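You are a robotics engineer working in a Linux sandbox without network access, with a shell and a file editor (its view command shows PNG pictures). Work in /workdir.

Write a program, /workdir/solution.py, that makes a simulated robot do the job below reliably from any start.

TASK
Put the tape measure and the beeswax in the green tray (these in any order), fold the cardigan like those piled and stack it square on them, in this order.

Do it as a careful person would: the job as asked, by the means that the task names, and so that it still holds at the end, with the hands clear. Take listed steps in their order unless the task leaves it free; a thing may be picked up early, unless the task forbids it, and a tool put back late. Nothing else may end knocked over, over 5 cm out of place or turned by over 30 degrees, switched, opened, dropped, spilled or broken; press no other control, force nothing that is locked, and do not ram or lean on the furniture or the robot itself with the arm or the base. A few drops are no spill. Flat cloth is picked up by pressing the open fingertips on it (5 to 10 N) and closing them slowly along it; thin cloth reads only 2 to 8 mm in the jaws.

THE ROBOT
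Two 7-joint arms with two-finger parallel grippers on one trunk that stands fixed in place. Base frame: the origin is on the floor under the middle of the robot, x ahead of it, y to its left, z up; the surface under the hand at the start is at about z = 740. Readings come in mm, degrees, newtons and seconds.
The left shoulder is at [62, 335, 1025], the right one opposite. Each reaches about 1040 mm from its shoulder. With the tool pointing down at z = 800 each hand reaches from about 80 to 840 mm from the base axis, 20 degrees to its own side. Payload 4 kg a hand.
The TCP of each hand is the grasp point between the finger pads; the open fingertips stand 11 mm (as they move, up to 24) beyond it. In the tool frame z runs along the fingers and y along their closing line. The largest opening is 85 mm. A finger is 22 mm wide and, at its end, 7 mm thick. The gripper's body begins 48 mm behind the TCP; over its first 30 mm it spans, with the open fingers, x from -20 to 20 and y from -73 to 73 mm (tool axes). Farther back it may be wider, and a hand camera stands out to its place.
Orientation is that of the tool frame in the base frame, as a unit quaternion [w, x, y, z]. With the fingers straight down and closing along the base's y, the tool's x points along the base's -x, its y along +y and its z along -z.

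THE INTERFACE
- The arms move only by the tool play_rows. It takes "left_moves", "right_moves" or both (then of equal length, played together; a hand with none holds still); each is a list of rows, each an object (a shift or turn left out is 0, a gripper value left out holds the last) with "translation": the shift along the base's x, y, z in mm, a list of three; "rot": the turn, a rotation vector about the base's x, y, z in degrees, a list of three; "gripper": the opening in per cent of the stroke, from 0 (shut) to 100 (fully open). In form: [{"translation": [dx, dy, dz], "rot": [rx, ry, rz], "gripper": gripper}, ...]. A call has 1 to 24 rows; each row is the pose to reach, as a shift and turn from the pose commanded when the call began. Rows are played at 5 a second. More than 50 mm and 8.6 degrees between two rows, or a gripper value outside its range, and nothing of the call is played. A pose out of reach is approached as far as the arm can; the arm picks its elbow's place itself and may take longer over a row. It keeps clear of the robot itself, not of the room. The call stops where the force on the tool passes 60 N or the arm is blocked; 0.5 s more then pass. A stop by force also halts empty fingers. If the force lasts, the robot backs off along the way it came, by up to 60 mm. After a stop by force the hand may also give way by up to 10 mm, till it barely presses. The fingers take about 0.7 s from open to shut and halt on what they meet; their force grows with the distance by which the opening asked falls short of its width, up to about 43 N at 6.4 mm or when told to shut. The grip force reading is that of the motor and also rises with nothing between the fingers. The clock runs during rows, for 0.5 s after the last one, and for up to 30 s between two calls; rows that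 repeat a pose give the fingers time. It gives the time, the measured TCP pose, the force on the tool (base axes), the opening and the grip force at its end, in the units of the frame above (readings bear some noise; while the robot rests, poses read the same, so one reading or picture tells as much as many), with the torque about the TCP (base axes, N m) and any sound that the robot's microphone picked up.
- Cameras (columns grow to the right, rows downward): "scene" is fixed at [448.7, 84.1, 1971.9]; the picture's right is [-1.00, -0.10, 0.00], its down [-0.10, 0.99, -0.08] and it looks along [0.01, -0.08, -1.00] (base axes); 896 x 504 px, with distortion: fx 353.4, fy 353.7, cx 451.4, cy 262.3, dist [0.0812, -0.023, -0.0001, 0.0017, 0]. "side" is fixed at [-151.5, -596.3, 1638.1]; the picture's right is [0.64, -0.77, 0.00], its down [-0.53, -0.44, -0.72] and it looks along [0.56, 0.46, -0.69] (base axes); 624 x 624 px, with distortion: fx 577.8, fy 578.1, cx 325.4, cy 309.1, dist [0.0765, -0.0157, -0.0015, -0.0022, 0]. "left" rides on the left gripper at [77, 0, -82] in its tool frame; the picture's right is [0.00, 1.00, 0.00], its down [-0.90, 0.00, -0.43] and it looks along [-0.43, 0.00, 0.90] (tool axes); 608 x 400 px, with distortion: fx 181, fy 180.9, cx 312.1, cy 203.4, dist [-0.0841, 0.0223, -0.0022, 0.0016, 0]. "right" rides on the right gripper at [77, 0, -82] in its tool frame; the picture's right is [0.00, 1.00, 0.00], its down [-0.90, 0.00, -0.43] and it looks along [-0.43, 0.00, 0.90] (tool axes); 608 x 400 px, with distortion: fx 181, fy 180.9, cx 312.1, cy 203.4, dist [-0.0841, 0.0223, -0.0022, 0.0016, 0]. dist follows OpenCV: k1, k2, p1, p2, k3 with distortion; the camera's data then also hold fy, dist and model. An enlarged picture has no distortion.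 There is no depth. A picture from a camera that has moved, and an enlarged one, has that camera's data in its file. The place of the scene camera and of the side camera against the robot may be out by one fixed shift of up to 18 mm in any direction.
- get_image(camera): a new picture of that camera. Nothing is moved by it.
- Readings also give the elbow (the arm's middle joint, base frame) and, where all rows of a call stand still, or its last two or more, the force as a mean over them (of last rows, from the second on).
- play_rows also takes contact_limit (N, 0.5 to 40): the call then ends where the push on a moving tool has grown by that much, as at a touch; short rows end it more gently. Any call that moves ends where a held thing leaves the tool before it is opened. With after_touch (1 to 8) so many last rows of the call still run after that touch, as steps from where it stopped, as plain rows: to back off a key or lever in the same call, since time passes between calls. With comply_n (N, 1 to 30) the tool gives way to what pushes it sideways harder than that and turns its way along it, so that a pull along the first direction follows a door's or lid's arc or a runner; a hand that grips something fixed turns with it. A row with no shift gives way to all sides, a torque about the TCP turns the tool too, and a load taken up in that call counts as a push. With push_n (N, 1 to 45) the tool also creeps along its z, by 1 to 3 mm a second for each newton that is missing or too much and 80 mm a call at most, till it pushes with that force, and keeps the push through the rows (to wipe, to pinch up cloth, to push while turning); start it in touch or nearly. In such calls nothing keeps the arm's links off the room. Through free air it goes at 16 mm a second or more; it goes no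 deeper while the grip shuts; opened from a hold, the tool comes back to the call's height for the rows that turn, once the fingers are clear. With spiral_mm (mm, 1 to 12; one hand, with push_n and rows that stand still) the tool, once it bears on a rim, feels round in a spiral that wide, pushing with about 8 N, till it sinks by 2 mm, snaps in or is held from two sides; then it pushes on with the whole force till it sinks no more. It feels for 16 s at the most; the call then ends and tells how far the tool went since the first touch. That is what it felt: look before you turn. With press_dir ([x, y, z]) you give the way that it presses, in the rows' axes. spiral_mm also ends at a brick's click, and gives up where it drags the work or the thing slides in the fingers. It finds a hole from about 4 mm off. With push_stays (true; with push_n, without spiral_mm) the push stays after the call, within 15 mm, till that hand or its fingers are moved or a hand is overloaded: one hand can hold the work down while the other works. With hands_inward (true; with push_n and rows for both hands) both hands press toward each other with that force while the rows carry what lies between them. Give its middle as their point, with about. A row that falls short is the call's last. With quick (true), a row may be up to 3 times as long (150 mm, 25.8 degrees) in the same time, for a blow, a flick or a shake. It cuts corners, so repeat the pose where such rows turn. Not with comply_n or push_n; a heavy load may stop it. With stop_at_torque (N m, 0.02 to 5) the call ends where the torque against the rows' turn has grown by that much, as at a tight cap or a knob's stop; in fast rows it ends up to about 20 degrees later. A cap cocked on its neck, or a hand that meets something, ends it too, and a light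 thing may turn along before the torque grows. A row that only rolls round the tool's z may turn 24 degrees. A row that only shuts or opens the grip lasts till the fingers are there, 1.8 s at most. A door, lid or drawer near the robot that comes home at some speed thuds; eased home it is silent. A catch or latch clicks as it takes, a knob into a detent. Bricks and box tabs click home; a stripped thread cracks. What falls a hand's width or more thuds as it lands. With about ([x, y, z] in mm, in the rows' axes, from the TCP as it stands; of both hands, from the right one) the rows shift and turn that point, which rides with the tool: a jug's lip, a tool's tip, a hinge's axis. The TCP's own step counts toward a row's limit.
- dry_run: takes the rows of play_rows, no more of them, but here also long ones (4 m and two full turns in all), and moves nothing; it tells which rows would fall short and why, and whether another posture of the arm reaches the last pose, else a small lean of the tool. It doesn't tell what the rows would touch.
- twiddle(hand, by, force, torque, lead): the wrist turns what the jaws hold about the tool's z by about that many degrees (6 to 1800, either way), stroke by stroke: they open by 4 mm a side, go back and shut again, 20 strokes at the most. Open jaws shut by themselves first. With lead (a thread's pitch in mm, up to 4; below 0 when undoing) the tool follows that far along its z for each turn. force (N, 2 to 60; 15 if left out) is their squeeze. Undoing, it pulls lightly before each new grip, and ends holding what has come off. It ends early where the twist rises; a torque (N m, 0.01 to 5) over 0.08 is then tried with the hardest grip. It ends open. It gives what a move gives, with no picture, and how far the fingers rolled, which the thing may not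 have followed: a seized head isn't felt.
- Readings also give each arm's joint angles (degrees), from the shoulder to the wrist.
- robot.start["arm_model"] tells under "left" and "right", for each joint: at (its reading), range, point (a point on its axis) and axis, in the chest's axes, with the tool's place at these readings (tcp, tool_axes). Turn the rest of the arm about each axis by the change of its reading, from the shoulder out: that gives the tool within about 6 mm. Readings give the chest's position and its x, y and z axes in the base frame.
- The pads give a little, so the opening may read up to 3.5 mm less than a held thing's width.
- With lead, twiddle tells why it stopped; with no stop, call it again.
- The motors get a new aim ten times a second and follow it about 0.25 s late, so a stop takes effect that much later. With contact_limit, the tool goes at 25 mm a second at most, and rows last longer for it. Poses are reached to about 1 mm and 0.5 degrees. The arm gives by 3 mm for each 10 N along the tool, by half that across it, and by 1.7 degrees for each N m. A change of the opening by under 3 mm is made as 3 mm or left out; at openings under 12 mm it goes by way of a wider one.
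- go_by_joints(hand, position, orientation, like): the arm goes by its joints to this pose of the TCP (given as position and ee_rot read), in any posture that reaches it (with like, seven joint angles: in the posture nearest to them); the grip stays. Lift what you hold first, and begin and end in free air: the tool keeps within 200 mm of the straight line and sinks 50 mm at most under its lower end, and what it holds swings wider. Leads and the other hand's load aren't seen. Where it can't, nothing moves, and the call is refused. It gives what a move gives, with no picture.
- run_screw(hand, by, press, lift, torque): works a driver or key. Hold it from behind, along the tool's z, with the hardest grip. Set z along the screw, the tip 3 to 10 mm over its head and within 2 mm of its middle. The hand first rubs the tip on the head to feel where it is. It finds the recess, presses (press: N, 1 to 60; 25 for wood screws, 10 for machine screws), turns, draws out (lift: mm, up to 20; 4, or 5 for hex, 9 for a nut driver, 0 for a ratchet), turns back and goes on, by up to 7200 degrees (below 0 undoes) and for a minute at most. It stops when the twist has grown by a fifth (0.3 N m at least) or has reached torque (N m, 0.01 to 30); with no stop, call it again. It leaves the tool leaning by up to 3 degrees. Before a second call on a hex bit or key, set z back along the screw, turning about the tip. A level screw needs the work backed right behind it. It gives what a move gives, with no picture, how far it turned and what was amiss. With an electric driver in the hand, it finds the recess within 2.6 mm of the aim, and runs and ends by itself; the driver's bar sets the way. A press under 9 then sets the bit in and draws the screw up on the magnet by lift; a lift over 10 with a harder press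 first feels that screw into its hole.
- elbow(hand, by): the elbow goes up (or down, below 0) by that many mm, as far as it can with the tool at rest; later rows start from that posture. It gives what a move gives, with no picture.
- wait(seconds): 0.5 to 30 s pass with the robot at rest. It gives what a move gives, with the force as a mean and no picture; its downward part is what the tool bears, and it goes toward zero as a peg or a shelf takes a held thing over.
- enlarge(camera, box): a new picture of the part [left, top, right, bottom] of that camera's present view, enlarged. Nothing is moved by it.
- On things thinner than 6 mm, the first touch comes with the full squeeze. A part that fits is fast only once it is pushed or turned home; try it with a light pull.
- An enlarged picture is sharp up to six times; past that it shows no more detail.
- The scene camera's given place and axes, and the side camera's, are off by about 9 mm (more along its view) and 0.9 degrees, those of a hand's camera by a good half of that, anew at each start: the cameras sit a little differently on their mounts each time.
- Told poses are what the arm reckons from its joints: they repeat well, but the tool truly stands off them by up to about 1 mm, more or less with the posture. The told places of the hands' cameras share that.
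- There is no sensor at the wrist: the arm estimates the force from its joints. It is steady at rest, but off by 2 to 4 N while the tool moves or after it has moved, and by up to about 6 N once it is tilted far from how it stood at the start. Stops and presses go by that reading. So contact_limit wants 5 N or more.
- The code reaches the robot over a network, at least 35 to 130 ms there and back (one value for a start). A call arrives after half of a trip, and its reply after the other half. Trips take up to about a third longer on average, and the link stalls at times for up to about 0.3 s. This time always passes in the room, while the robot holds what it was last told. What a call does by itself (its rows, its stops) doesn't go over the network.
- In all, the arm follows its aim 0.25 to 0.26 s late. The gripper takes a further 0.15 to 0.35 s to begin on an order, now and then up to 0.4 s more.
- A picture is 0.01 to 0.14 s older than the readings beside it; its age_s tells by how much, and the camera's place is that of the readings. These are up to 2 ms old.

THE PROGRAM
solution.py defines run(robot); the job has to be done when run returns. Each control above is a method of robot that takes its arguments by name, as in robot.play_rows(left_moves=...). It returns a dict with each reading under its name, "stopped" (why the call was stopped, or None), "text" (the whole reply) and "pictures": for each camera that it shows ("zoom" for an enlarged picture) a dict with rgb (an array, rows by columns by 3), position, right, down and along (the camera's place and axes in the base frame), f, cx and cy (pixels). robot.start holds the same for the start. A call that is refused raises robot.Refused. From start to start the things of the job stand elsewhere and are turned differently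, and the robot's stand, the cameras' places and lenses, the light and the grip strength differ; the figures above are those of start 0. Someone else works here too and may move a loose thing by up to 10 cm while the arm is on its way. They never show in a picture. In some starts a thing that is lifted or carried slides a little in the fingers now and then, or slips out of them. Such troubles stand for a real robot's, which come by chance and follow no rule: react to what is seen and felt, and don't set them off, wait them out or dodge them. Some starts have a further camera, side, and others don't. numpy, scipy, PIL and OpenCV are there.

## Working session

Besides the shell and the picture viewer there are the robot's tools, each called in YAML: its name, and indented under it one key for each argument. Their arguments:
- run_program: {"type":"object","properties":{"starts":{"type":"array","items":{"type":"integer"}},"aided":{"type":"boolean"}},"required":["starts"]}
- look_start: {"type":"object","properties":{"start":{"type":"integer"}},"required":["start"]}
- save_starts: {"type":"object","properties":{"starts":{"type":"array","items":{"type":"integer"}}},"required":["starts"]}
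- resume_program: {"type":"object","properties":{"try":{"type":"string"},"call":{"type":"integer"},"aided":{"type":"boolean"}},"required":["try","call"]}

Start 0 reads:
t: 0.0
left_position: [453.9, 71.0, 1056.8]
left_ee_rot: [0.0, 0.0, 1.0, 0.0]
left_wrist_force: [0.0, 0.0, 0.0]
left_wrist_torque: [0.0, 0.0, 0.0]
left_gripper_width: 85.2
left_grip_force: 0.2
left_joint angles: [22.1, 23.6, -17.3, 75.7, 6.9, 81.7, 141.0]
left_elbow: [216.8, 272.1, 1411.1]
right_position: [464.7, -282.1, 1077.0]
right_ee_rot: [0.001, 0.0, 1.0, 0.0]
right_wrist_force: [0.0, 0.0, 0.0]
right_wrist_torque: [0.0, 0.0, 0.0]
right_gripper_width: 85.2
right_grip_force: 0.1
right_joint angles: [-40.3, 31.8, -79.3, 84.0, 31.2, 89.5, 142.5]
right_elbow: [218.8, -478.0, 1385.9]
chest position: [0.2, -0.3, 1024.6]
chest axes: [[1.0, 0.0004, 0.0], [-0.0004, 1.0, 0.0], [0.0, 0.0, 1.0]]
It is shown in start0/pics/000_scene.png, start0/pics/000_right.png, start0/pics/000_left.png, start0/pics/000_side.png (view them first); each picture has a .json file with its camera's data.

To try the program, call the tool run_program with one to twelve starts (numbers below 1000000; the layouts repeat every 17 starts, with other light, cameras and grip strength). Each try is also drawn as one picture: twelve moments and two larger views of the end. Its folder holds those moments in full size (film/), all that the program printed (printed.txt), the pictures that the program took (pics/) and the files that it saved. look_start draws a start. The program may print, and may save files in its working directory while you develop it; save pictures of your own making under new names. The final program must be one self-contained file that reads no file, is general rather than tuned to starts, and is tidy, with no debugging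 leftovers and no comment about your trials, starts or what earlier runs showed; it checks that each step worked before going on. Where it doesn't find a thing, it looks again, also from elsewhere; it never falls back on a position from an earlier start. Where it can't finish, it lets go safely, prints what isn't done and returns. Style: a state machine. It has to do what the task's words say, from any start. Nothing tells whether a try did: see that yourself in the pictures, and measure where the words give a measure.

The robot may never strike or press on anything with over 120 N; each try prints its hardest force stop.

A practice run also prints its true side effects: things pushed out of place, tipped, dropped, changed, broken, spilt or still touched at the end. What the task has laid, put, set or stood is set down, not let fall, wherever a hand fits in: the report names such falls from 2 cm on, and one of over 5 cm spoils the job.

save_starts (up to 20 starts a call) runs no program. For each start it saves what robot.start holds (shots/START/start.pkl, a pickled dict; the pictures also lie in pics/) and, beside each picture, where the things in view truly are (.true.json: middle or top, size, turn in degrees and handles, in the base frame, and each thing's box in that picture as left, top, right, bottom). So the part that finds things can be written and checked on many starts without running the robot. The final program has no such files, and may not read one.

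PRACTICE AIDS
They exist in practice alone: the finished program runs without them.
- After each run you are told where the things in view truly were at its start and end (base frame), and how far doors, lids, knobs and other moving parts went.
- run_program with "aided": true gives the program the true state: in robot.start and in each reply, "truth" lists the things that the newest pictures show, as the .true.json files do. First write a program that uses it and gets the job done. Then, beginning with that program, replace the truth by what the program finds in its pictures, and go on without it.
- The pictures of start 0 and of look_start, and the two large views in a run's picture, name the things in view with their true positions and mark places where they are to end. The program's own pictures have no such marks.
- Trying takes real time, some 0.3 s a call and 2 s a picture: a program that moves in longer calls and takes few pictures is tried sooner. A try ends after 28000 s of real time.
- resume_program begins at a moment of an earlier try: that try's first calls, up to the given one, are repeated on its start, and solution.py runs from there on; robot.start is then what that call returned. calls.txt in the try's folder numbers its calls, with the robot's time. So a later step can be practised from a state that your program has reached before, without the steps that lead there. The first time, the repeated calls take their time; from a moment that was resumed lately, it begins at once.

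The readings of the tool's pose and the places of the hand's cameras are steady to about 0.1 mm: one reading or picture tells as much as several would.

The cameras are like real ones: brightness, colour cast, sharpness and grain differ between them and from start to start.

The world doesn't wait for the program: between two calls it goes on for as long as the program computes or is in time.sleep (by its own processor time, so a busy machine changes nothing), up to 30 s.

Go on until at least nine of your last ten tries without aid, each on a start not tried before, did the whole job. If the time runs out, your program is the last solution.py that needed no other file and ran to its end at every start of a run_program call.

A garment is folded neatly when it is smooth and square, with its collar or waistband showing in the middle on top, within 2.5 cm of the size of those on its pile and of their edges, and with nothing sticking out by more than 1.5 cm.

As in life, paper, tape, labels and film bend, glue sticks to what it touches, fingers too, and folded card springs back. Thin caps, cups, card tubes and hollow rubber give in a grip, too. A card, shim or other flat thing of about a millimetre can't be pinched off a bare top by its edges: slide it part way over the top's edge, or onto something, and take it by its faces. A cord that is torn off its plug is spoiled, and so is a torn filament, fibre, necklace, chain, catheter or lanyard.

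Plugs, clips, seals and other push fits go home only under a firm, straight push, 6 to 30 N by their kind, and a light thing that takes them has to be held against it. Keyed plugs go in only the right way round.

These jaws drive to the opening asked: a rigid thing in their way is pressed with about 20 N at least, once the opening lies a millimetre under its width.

```bash
cd /workdir; ls -laR . | head -60; cat start0/pics/*.json; nproc; free -g; python3 -c "import cv2, scipy, numpy, sys; print(cv2.__version__, scipy.__version__, numpy.__version__, sys.version)"; pip list 2>/dev/null
```

```text
.:
total 16
drwxr-xr-x  4 agent agent 4096 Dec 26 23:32 .
drwxr-xr-x 22 root  root  4096 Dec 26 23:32 ..
drwxr-xr-x  2 agent agent 4096 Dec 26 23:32 pics
drwxr-xr-x  3 agent agent 4096 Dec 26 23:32 start0

./pics:
total 8
drwxr-xr-x 2 agent agent 4096 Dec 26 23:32 .
drwxr-xr-x 4 agent agent 4096 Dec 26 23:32 ..

./start0:
total 12
drwxr-xr-x 3 agent agent 4096 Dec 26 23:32 .
drwxr-xr-x 4 agent agent 4096 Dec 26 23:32 ..
drwxr-xr-x 2 agent agent 4096 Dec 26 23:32 pics

./start0/pics:
total 1608
drwxr-xr-x 2 agent agent   4096 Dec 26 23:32 .
drwxr-xr-x 3 agent agent   4096 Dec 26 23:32 ..
-rw-r--r-- 1 agent agent    272 Jan  1  1970 000_left.json
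-rw-r--r-- 1 agent agent 334365 Jan  1  1970 000_left.png
-rw-r--r-- 1 agent agent    271 Jan  1  1970 000_right.json
-rw-r--r-- 1 agent agent 267647 Jan  1  1970 000_right.png
-rw-r--r-- 1 agent agent    274 Jan  1  1970 000_scene.json
-rw-r--r-- 1 agent agent 476319 Jan  1  1970 000_scene.png
-rw-r--r-- 1 agent agent    277 Jan  1  1970 000_side.json
-rw-r--r-- 1 agent agent 535581 Jan  1  1970 000_side.png
{"position": [376.5, 71.2, 1138.2], "right": [-0.0013, 1.0, -0.0003], "down": [0.9029, 0.0013, 0.4298], "along": [0.4298, 0.0003, -0.9029], "f": 181.0, "cx": 312.1, "cy": 203.4, "fy": 180.9, "dist": [-0.0841, 0.0223, -0.0022, 0.0016, 0], "model": "radial", "age_s": 0.025}{"position": [387.9, -282.3, 1158.0], "right": [-0.0015, 1.0, 0.001], "down": [0.9021, 0.001, 0.4316], "along": [0.4316, 0.0015, -0.9021], "f": 181.0, "cx": 312.1, "cy": 203.4, "fy": 180.9, "dist": [-0.0841, 0.0223, -0.0022, 0.0016, 0], "model": "radial", "age_s": 0.026}{"position": [448.7, 84.1, 1971.9], "right": [-0.9952, -0.0981, 0.0], "down": [-0.0978, 0.9921, -0.0788], "along": [0.0077, -0.0784, -0.9969], "f": 353.4, "cx": 451.4, "cy": 262.3, "fy": 353.7, "dist": [0.0812, -0.023, -0.0001, 0.0017, 0], "model": "radial", "age_s": 0.107}{"position": [-151.5, -596.3, 1638.1], "right": [0.6398, -0.7685, 0.0], "down": [-0.5304, -0.4416, -0.7236], "along": [0.5561, 0.463, -0.6902], "f": 577.8, "cx": 325.4, "cy": 309.1, "fy": 578.1, "dist": [0.0765, -0.0157, -0.0015, -0.0022, 0], "model": "radial", "age_s": 0.059}2
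               total        used        free      shared  buff/cache   available
Mem:               3           0           3           0           0           3
Swap:              0           0           0
4.12.0 1.16.1 2.3.5 3.13.15 (main, Aug  5 2026, 12:25:43) [GCC 15.3.0]
```

View /workdir/start0/pics/000_scene.png

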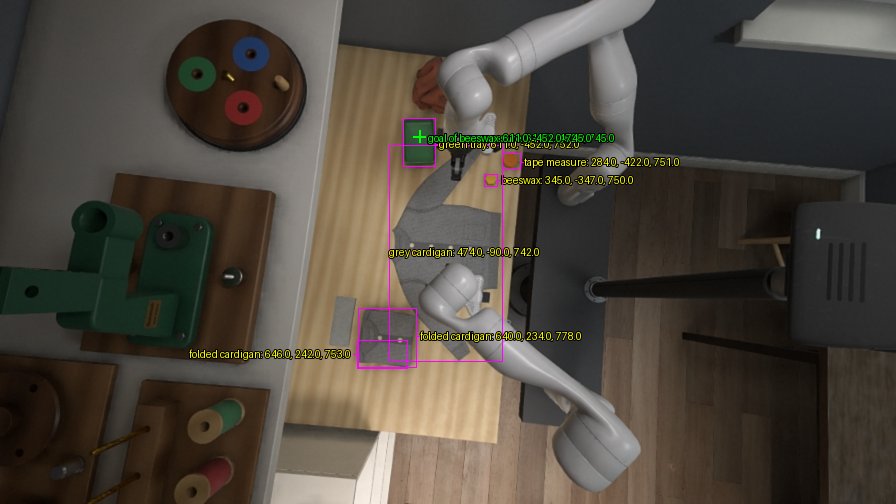

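View /workdir/start0/pics/000_side.png

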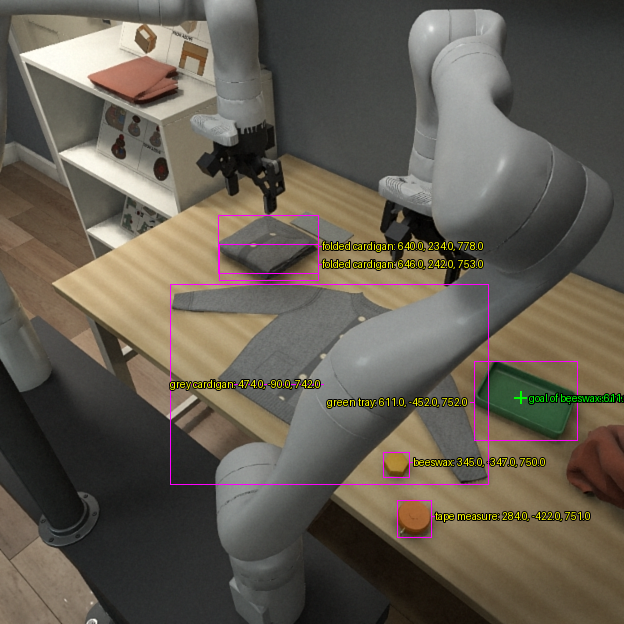

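View /workdir/start0/pics/000_left.png

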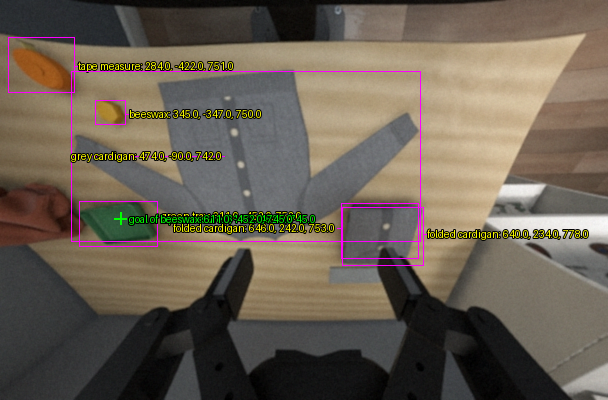

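View /workdir/start0/pics/000_right.png

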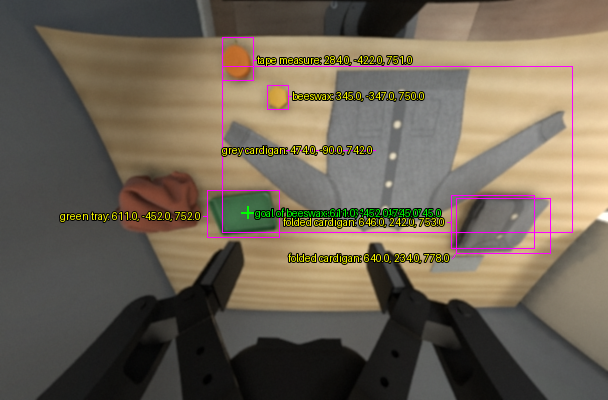

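save_starts:
  starts: [0,1,2,3,4,5,6,7,8,9,10,11,12,13,14,15,16]

```text
shots/0: start.pkl, pics/000_scene.true.json, pics/000_right.true.json, pics/000_left.true.json, pics/000_side.true.json
shots/1: start.pkl, pics/000_scene.true.json, pics/000_right.true.json, pics/000_left.true.json, pics/000_side.true.json
shots/2: start.pkl, pics/000_scene.true.json, pics/000_right.true.json, pics/000_left.true.json, pics/000_side.true.json
shots/3: start.pkl, pics/000_scene.true.json, pics/000_right.true.json, pics/000_left.true.json, pics/000_side.true.json
shots/4: start.pkl, pics/000_scene.true.json, pics/000_right.true.json, pics/000_left.true.json, pics/000_side.true.json
shots/5: start.pkl, pics/000_scene.true.json, pics/000_right.true.json, pics/000_left.true.json, pics/000_side.true.json
shots/6: start.pkl, pics/000_scene.true.json, pics/000_right.true.json, pics/000_left.true.json, pics/000_side.true.json
shots/7: start.pkl, pics/000_scene.true.json, pics/000_right.true.json, pics/000_left.true.json, pics/000_side.true.json
shots/8: start.pkl, pics/000_scene.true.json, pics/000_right.true.json, pics/000_left.true.json, pics/000_side.true.json
shots/9: start.pkl, pics/000_scene.true.json, pics/000_right.true.json, pics/000_left.true.json, pics/000_side.true.json
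shots/10: start.pkl, pics/000_scene.true.json, pics/000_right.true.json, pics/000_left.true.json, pics/000_side.true.json
shots/11: start.pkl, pics/000_scene.true.json, pics/000_right.true.json, pics/000_left.true.json, pics/000_side.true.json
shots/12: start.pkl, pics/000_scene.true.json, pics/000_right.true.json, pics/000_left.true.json, pics/000_side.true.json
shots/13: start.pkl, pics/000_scene.true.json, pics/000_right.true.json, pics/000_left.true.json, pics/000_side.true.json
shots/14: start.pkl, pics/000_scene.true.json, pics/000_right.true.json, pics/000_left.true.json, pics/000_side.true.json
shots/15: start.pkl, pics/000_scene.true.json, pics/000_right.true.json, pics/000_left.true.json, pics/000_side.true.json
shots/16: start.pkl, pics/000_scene.true.json, pics/000_right.true.json, pics/000_left.true.json, pics/000_side.true.json
```

```bash
cd /workdir; ls shots/*/pics | head -50; cat shots/0/pics/000_scene.true.json; python3 -c "
import pickle
d=pickle.load(open('shots/0/start.pkl','rb'))
for k,v in d.items():
    if k=='pictures':
        for c,p in v.items(): print(c,{a:(b if a!='rgb' else b.shape) for a,b in p.items()})
    else: print(k,v)
"
```

```text
shots/0/pics:
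000_left.json
000_left.png
000_left.true.json
000_right.json
000_right.png
000_right.true.json
000_scene.json
000_scene.png
000_scene.true.json
000_side.json
000_side.png
000_side.true.json

shots/1/pics:
000_left.json
000_left.png
000_left.true.json
000_right.json
000_right.png
000_right.true.json
000_scene.json
000_scene.png
000_scene.true.json
000_side.json
000_side.png
000_side.true.json

shots/10/pics:
000_left.json
000_left.png
000_left.true.json
000_right.json
000_right.png
000_right.true.json
000_scene.json
000_scene.png
000_scene.true.json
000_side.json
000_side.png
000_side.true.json

shots/11/pics:
000_left.json
000_left.png
000_left.true.json
000_right.json
000_right.png
000_right.true.json
000_scene.json
{"time_s": 0.0, "things": [{"name": "tape measure", "centre": [284.0, -422.0, 751.0], "size": [52.0, 52.0, 22.0], "yaw": 179.0, "tilt": 0, "foot_top_z": [740.0, 761.0], "box": [502, 153, 520, 169]}, {"name": "green tray", "top": [611.0, -452.0, 745.0], "size": [98.0, 148.0], "yaw": 8.0}, {"name": "beeswax", "centre": [345.0, -347.0, 750.0], "size": [38.0, 44.0, 20.0], "yaw": 96.0, "tilt": 0, "foot_top_z": [740.0, 760.0], "box": [484, 174, 497, 186]}, {"name": "grey cardigan", "centre": [474.0, -90.0, 742.0], "corners": [[357.0, 259.0, 742.0], [389.0, -448.0, 742.0], [570.0, -333.0, 741.0], [547.0, 160.0, 741.0]], "top_z": 750.0, "own_corners": [[357.0, 258.0, 746.0], [389.0, -447.0, 746.0], [623.0, -248.0, 741.0], [608.0, 80.0, 741.0]], "lies_open": 1.0, "neck": [657.0, -82.0, 742.0], "box": [389, 145, 502, 361]}, {"name": "folded cardigan", "centre": [640.0, 234.0, 778.0], "size": [184.0, 183.0, 26.0], "yaw": -89.0, "tilt": 0, "foot_top_z": [766.0, 791.0], "box": [358, 308, 416, 367]}, {"name": "folded cardigan", "centre": [646.0, 242.0, 753.0], "size": [184.0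, 183.0, 26.0], "yaw": -91.0, "tilt": 0, "foot_top_z": [739.0, 767.0], "box": [357, 340, 407, 368]}, {"name": "green tray", "centre": [611.0, -452.0, 752.0], "size": [110.0, 160.0, 25.0], "yaw": 8.0, "tilt": 0, "foot_top_z": [740.0, 765.0], "box": [403, 118, 435, 166]}]}stopped None
text t: 0.0
left_position: [453.9, 71.0, 1056.8]
left_ee_rot: [0.0, 0.0, 1.0, 0.0]
left_wrist_force: [0.0, 0.0, 0.0]
left_wrist_torque: [0.0, 0.0, 0.0]
left_gripper_width: 85.2
left_grip_force: 0.2
left_joint angles: [22.1, 23.6, -17.3, 75.7, 6.9, 81.7, 141.0]
left_elbow: [216.8, 272.1, 1411.1]
right_position: [464.7, -282.1, 1077.0]
right_ee_rot: [0.001, 0.0, 1.0, 0.0]
right_wrist_force: [0.0, 0.0, 0.0]
right_wrist_torque: [0.0, 0.0, 0.0]
right_gripper_width: 85.2
right_grip_force: 0.1
right_joint angles: [-40.3, 31.8, -79.3, 84.0, 31.2, 89.5, 142.5]
right_elbow: [218.8, -478.0, 1385.9]
chest position: [0.2, -0.3, 1024.6]
chest axes: [[1.0, 0.0004, 0.0], [-0.0004, 1.0, 0.0], [0.0, 0.0, 1.0]]
t 0.0
left_position [453.9, 71.0, 1056.8]
left_ee_rot [0.0, 0.0, 1.0, 0.0]
left_wrist_force [0.0, 0.0, 0.0]
left_wrist_torque [0.0, 0.0, 0.0]
left_gripper_width 85.2
left_grip_force 0.2
left_joint angles [22.1, 23.6, -17.3, 75.7, 6.9, 81.7, 141.0]
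left_elbow [216.8, 272.1, 1411.1]
right_position [464.7, -282.1, 1077.0]
right_ee_rot [0.001, 0.0, 1.0, 0.0]
right_wrist_force [0.0, 0.0, 0.0]
right_wrist_torque [0.0, 0.0, 0.0]
right_gripper_width 85.2
right_grip_force 0.1
right_joint angles [-40.3, 31.8, -79.3, 84.0, 31.2, 89.5, 142.5]
right_elbow [218.8, -478.0, 1385.9]
chest position [0.2, -0.3, 1024.6]
chest axes [[1.0, 0.0004, 0.0], [-0.0004, 1.0, 0.0], [0.0, 0.0, 1.0]]
scene {'position': array([ 448.7,   84.1, 1971.9]), 'right': array([-0.9952, -0.0981,  0.    ]), 'down': array([-0.0978,  0.9921, -0.0788]), 'along': array([ 0.0077, -0.0784, -0.9969]), 'f': 353.4, 'cx': 451.4, 'cy': 262.3, 'fy': 353.7, 'dist': array([ 0.0812, -0.023 , -0.0001,  0.0017,  0.    ]), 'model': 'radial', 'age_s': 0.107, 'rgb': (504, 896, 3)}
right {'position': array([ 387.9, -282.3, 1158. ]), 'right': array([-0.0015,  1.    ,  0.001 ]), 'down': array([0.9021, 0.001 , 0.4316]), 'along': array([ 0.4316,  0.0015, -0.9021]), 'f': 181.0, 'cx': 312.1, 'cy': 203.4, 'fy': 180.9, 'dist': array([-0.0841,  0.0223, -0.0022,  0.0016,  0.    ]), 'model': 'radial', 'age_s': 0.026, 'rgb': (400, 608, 3)}
left {'position': array([ 376.5,   71.2, 1138.2]), 'right': array([-1.3e-03,  1.0e+00, -3.0e-04]), 'down': array([0.9029, 0.0013, 0.4298]), 'along': array([ 4.298e-01,  3.000e-04, -9.029e-01]), 'f': 181.0, 'cx': 312.1, 'cy': 203.4, 'fy': 180.9, 'dist': array([-0.0841,  0.0223, -0.0022,  0.0016,  0.    ]), 'model': 'radial', 'age_s': 0.025, 'rgb': (400, 608, 3)}
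side {'position': array([-151.5, -596.3, 1638.1]), 'right': array([ 0.6398, -0.7685,  0.    ]), 'down': array([-0.5304, -0.4416, -0.7236]), 'along': array([ 0.5561,  0.463 , -0.6902]), 'f': 577.8, 'cx': 325.4, 'cy': 309.1, 'fy': 578.1, 'dist': array([ 0.0765, -0.0157, -0.0015, -0.0022,  0.    ]), 'model': 'radial', 'age_s': 0.059, 'rgb': (624, 624, 3)}
arm_model {'left': {'at': [22.12, 23.64, -17.32, 75.71, 6.88, 81.7, 140.99], 'range': [[-175.0, 175.0], [-126.0, 126.0], [-175.0, 175.0], [2.0, 145.0], [-175.0, 175.0], [-117.0, 117.0], [-175.0, 175.0]], 'point': [[60.0, 330.0, -128.4], [62.0, 335.0, 0.0], [142.6, 309.1, 192.7], [216.8, 272.4, 386.2], [373.0, 137.4, 356.8], [454.3, 71.2, 341.5], [454.0, 71.0, 174.0]], 'axis': [[0.0, 0.0, -1.0], [0.3765, 0.9264, 0.0], [0.3715, -0.151, 0.9161], [0.6121, 0.7817, -0.1194], [0.7682, -0.6237, -0.1448], [0.6302, 0.7764, -0.0009], [-0.0009, -0.0005, -1.0]], 'slides': [False, False, False, False, False, False, False], 'tcp': [453.9, 70.9, 32.0], 'tool_axes': [[-1.0, 0.001, 0.0009], [0.001, 1.0, -0.0005], [-0.0009, -0.0005, -1.0]]}, 'right': {'at': [-40.3, 31.82, -79.29, 83.97, 31.22, 89.47, 142.53], 'range': [[-175.0, 175.0], [-126.0, 126.0], [-175.0, 175.0], [2.0, 145.0], [-175.0, 175.0], [-117.0, 117.0], [-175.0, 175.0]], 'point': [[60.0, -330.0, -128.4], [56.5, -334.1, 0.0], [137.0, -410.7, 178.8], [218.3, -478.1, 360.8], [380.5, -347.1, 362.4], [464.5, -282.6, 361.5], [464.6, -282.3, 194.1]], 'axis': [[0.0, 0.0, 1.0], [0.6468, 0.7626, 0.0], [-0.4022, 0.3411, -0.8497], [-0.5165, 0.6817, 0.5181], [-0.794, -0.6078, 0.0082], [-0.6078, 0.7941, -0.0001], [-0.001, -0.0006, 1.0]], 'slides': [False, False, False, False, False, False, False], 'tcp': [464.7, -282.3, 52.0], 'tool_axes': [[-1.0, 0.0006, -0.001], [0.0006, 1.0, 0.0006], [0.001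, 0.0006, -1.0]]}}
```

```bash
cd /workdir; mkdir -p tmp; python3 -c "
import pickle,cv2,numpy as np
ims=[]
for s in range(17):
    d=pickle.load(open(f'shots/{s}/start.pkl','rb'))
    print(s,list(d['pictures']),[ (p['rgb'].shape,p['f']) for p in d['pictures'].values()], d['pictures']['scene']['position'], d['left_position'],d['right_position'], d['chest position'] if 'chest position' in d else None)
    im=d['pictures']['scene']['rgb'][:,:,::-1].copy()
    im=cv2.resize(im,(896,504))
    cv2.putText(im,str(s),(10,40),0,1.2,(0,255,255),2)
    ims.append(im)
ims.append(ims[0]*0)
for k in range(3):
    cv2.imwrite(f'tmp/m{k}.png',np.vstack([np.hstack(ims[k*6+2*i:k*6+2*i+2]) for i in range(3)]))
"
```

```text
0 ['scene', 'right', 'left', 'side'] [((504, 896, 3), 353.4), ((400, 608, 3), 181.0), ((400, 608, 3), 181.0), ((624, 624, 3), 577.8)] [ 448.7   84.1 1971.9] [453.9, 71.0, 1056.8] [464.7, -282.1, 1077.0] [0.2, -0.3, 1024.6]
1 ['scene', 'right', 'left', 'side'] [((504, 896, 3), 401.1), ((400, 608, 3), 181.0), ((400, 608, 3), 181.0), ((624, 624, 3), 630.0)] [ 522.   319.3 1911.8] [475.7, 263.1, 1028.2] [524.4, -142.0, 1030.8] [0.0, 0.0, 1024.7]
2 ['scene', 'right', 'left', 'side'] [((504, 896, 3), 348.2), ((400, 608, 3), 181.0), ((400, 608, 3), 181.0), ((624, 624, 3), 478.6)] [ 554.2  292.2 1915.6] [416.4, 197.3, 1099.0] [441.7, -131.4, 1059.7] [0.1, -0.2, 1024.8]
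3 ['scene', 'right', 'left', 'side'] [((504, 896, 3), 406.9), ((400, 608, 3), 181.0), ((400, 608, 3), 181.0), ((624, 624, 3), 457.2)] [ 463.4  389.5 1881.8] [433.6, 153.3, 1105.1] [480.7, -253.9, 1009.0] [0.0, -0.0, 1024.9]
4 ['scene', 'right', 'left', 'side'] [((504, 896, 3), 500.5), ((400, 608, 3), 181.0), ((400, 608, 3), 181.0), ((624, 624, 3), 850.5)] [ 341.1  176.5 1949.7] [485.4, 244.6, 1049.1] [504.2, -202.7, 1048.9] [0.0, 0.1, 1024.9]
5 ['scene', 'right', 'left', 'side'] [((504, 896, 3), 424.7), ((400, 608, 3), 181.0), ((400, 608, 3), 181.0), ((624, 624, 3), 850.5)] [ 752.   319.1 1871.5] [489.9, 235.6, 1006.9] [433.9, -150.9, 1088.2] [-0.0, 0.2, 1024.6]
6 ['scene', 'right', 'left', 'side'] [((504, 896, 3), 362.5), ((400, 608, 3), 181.0), ((400, 608, 3), 181.0), ((624, 624, 3), 615.3)] [ 596.2   78.5 1952.1] [435.5, 147.8, 1047.5] [446.9, -309.7, 1079.6] [-0.2, 0.0, 1024.7]
7 ['scene', 'right', 'left', 'side'] [((504, 896, 3), 381.9), ((400, 608, 3), 181.0), ((400, 608, 3), 181.0), ((624, 624, 3), 482.7)] [ 413.6  222.3 1934.8] [418.5, 190.9, 1087.6] [504.7, -201.0, 1026.2] [0.0, -0.0, 1024.7]
8 ['scene', 'right', 'left', 'side'] [((504, 896, 3), 387.9), ((400, 608, 3), 181.0), ((400, 608, 3), 181.0), ((624, 624, 3), 660.7)] [ 486.2  171.  1952.1] [432.8, 155.2, 1100.0] [482.1, -251.1, 1040.4] [0.1, 0.1, 1024.9]
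9 ['scene', 'right', 'left', 'side'] [((504, 896, 3), 407.8), ((400, 608, 3), 181.0), ((400, 608, 3), 181.0), ((624, 624, 3), 611.9)] [ 358.6  288.3 1928.6] [480.1, 254.8, 1042.5] [448.5, -100.6, 1063.5] [0.0, -0.0, 1024.7]
10 ['scene', 'right', 'left', 'side'] [((504, 896, 3), 418.6), ((400, 608, 3), 181.0), ((400, 608, 3), 181.0), ((624, 624, 3), 716.4)] [ 525.1  121.  1964.6] [375.4, 24.8, 1007.7] [477.9, -383.4, 1106.8] [0.0, -0.1, 1024.7]
11 ['scene', 'right', 'left', 'side'] [((504, 896, 3), 501.8), ((400, 608, 3), 181.0), ((400, 608, 3), 181.0), ((624, 624, 3), 559.2)] [ 575.1 -508.1 2263.7] [536.0, 89.5, 1003.1] [444.0, -313.5, 1076.9] [-0.0, -0.0, 1024.9]
12 ['scene', 'right', 'left', 'side'] [((504, 896, 3), 682.8), ((400, 608, 3), 181.0), ((400, 608, 3), 181.0), ((624, 624, 3), 585.2)] [ 186.1   84.  1928.5] [446.1, 111.6, 1071.1] [449.4, -306.1, 1067.5] [0.1, 0.0, 1024.8]
13 ['scene', 'right', 'left', 'side'] [((504, 896, 3), 430.2), ((400, 608, 3), 181.0), ((400, 608, 3), 181.0), ((624, 624, 3), 789.9)] [ 662.9  235.3 1918.1] [417.4, 192.5, 1094.3] [533.0, -237.4, 1003.4] [-0.1, 0.0, 1024.6]
14 ['scene', 'right', 'left', 'side'] [((504, 896, 3), 664.4), ((400, 608, 3), 181.0), ((400, 608, 3), 181.0), ((624, 624, 3), 664.4)] [ 227.5  184.1 1959.8] [469.2, 274.7, 1046.2] [437.7, -141.7, 1091.4] [-0.0, 0.0, 1024.9]
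15 ['scene', 'right', 'left', 'side'] [((504, 896, 3), 661.1), ((400, 608, 3), 181.0), ((400, 608, 3), 181.0), ((624, 624, 3), 820.5)] [ 224.7  183.9 1941.7] [487.3, 241.2, 1058.8] [438.2, -139.2, 1075.7] [0.2, -0.2, 1024.8]
16 ['scene', 'right', 'left', 'side'] [((504, 896, 3), 382.1), ((400, 608, 3), 181.0), ((400, 608, 3), 181.0), ((624, 624, 3), 827.8)] [ 560.7 -202.6 1941.4] [503.2, 204.9, 1007.2] [405.4, -217.3, 1095.9] [0.1, 0.1, 1025.1]
```

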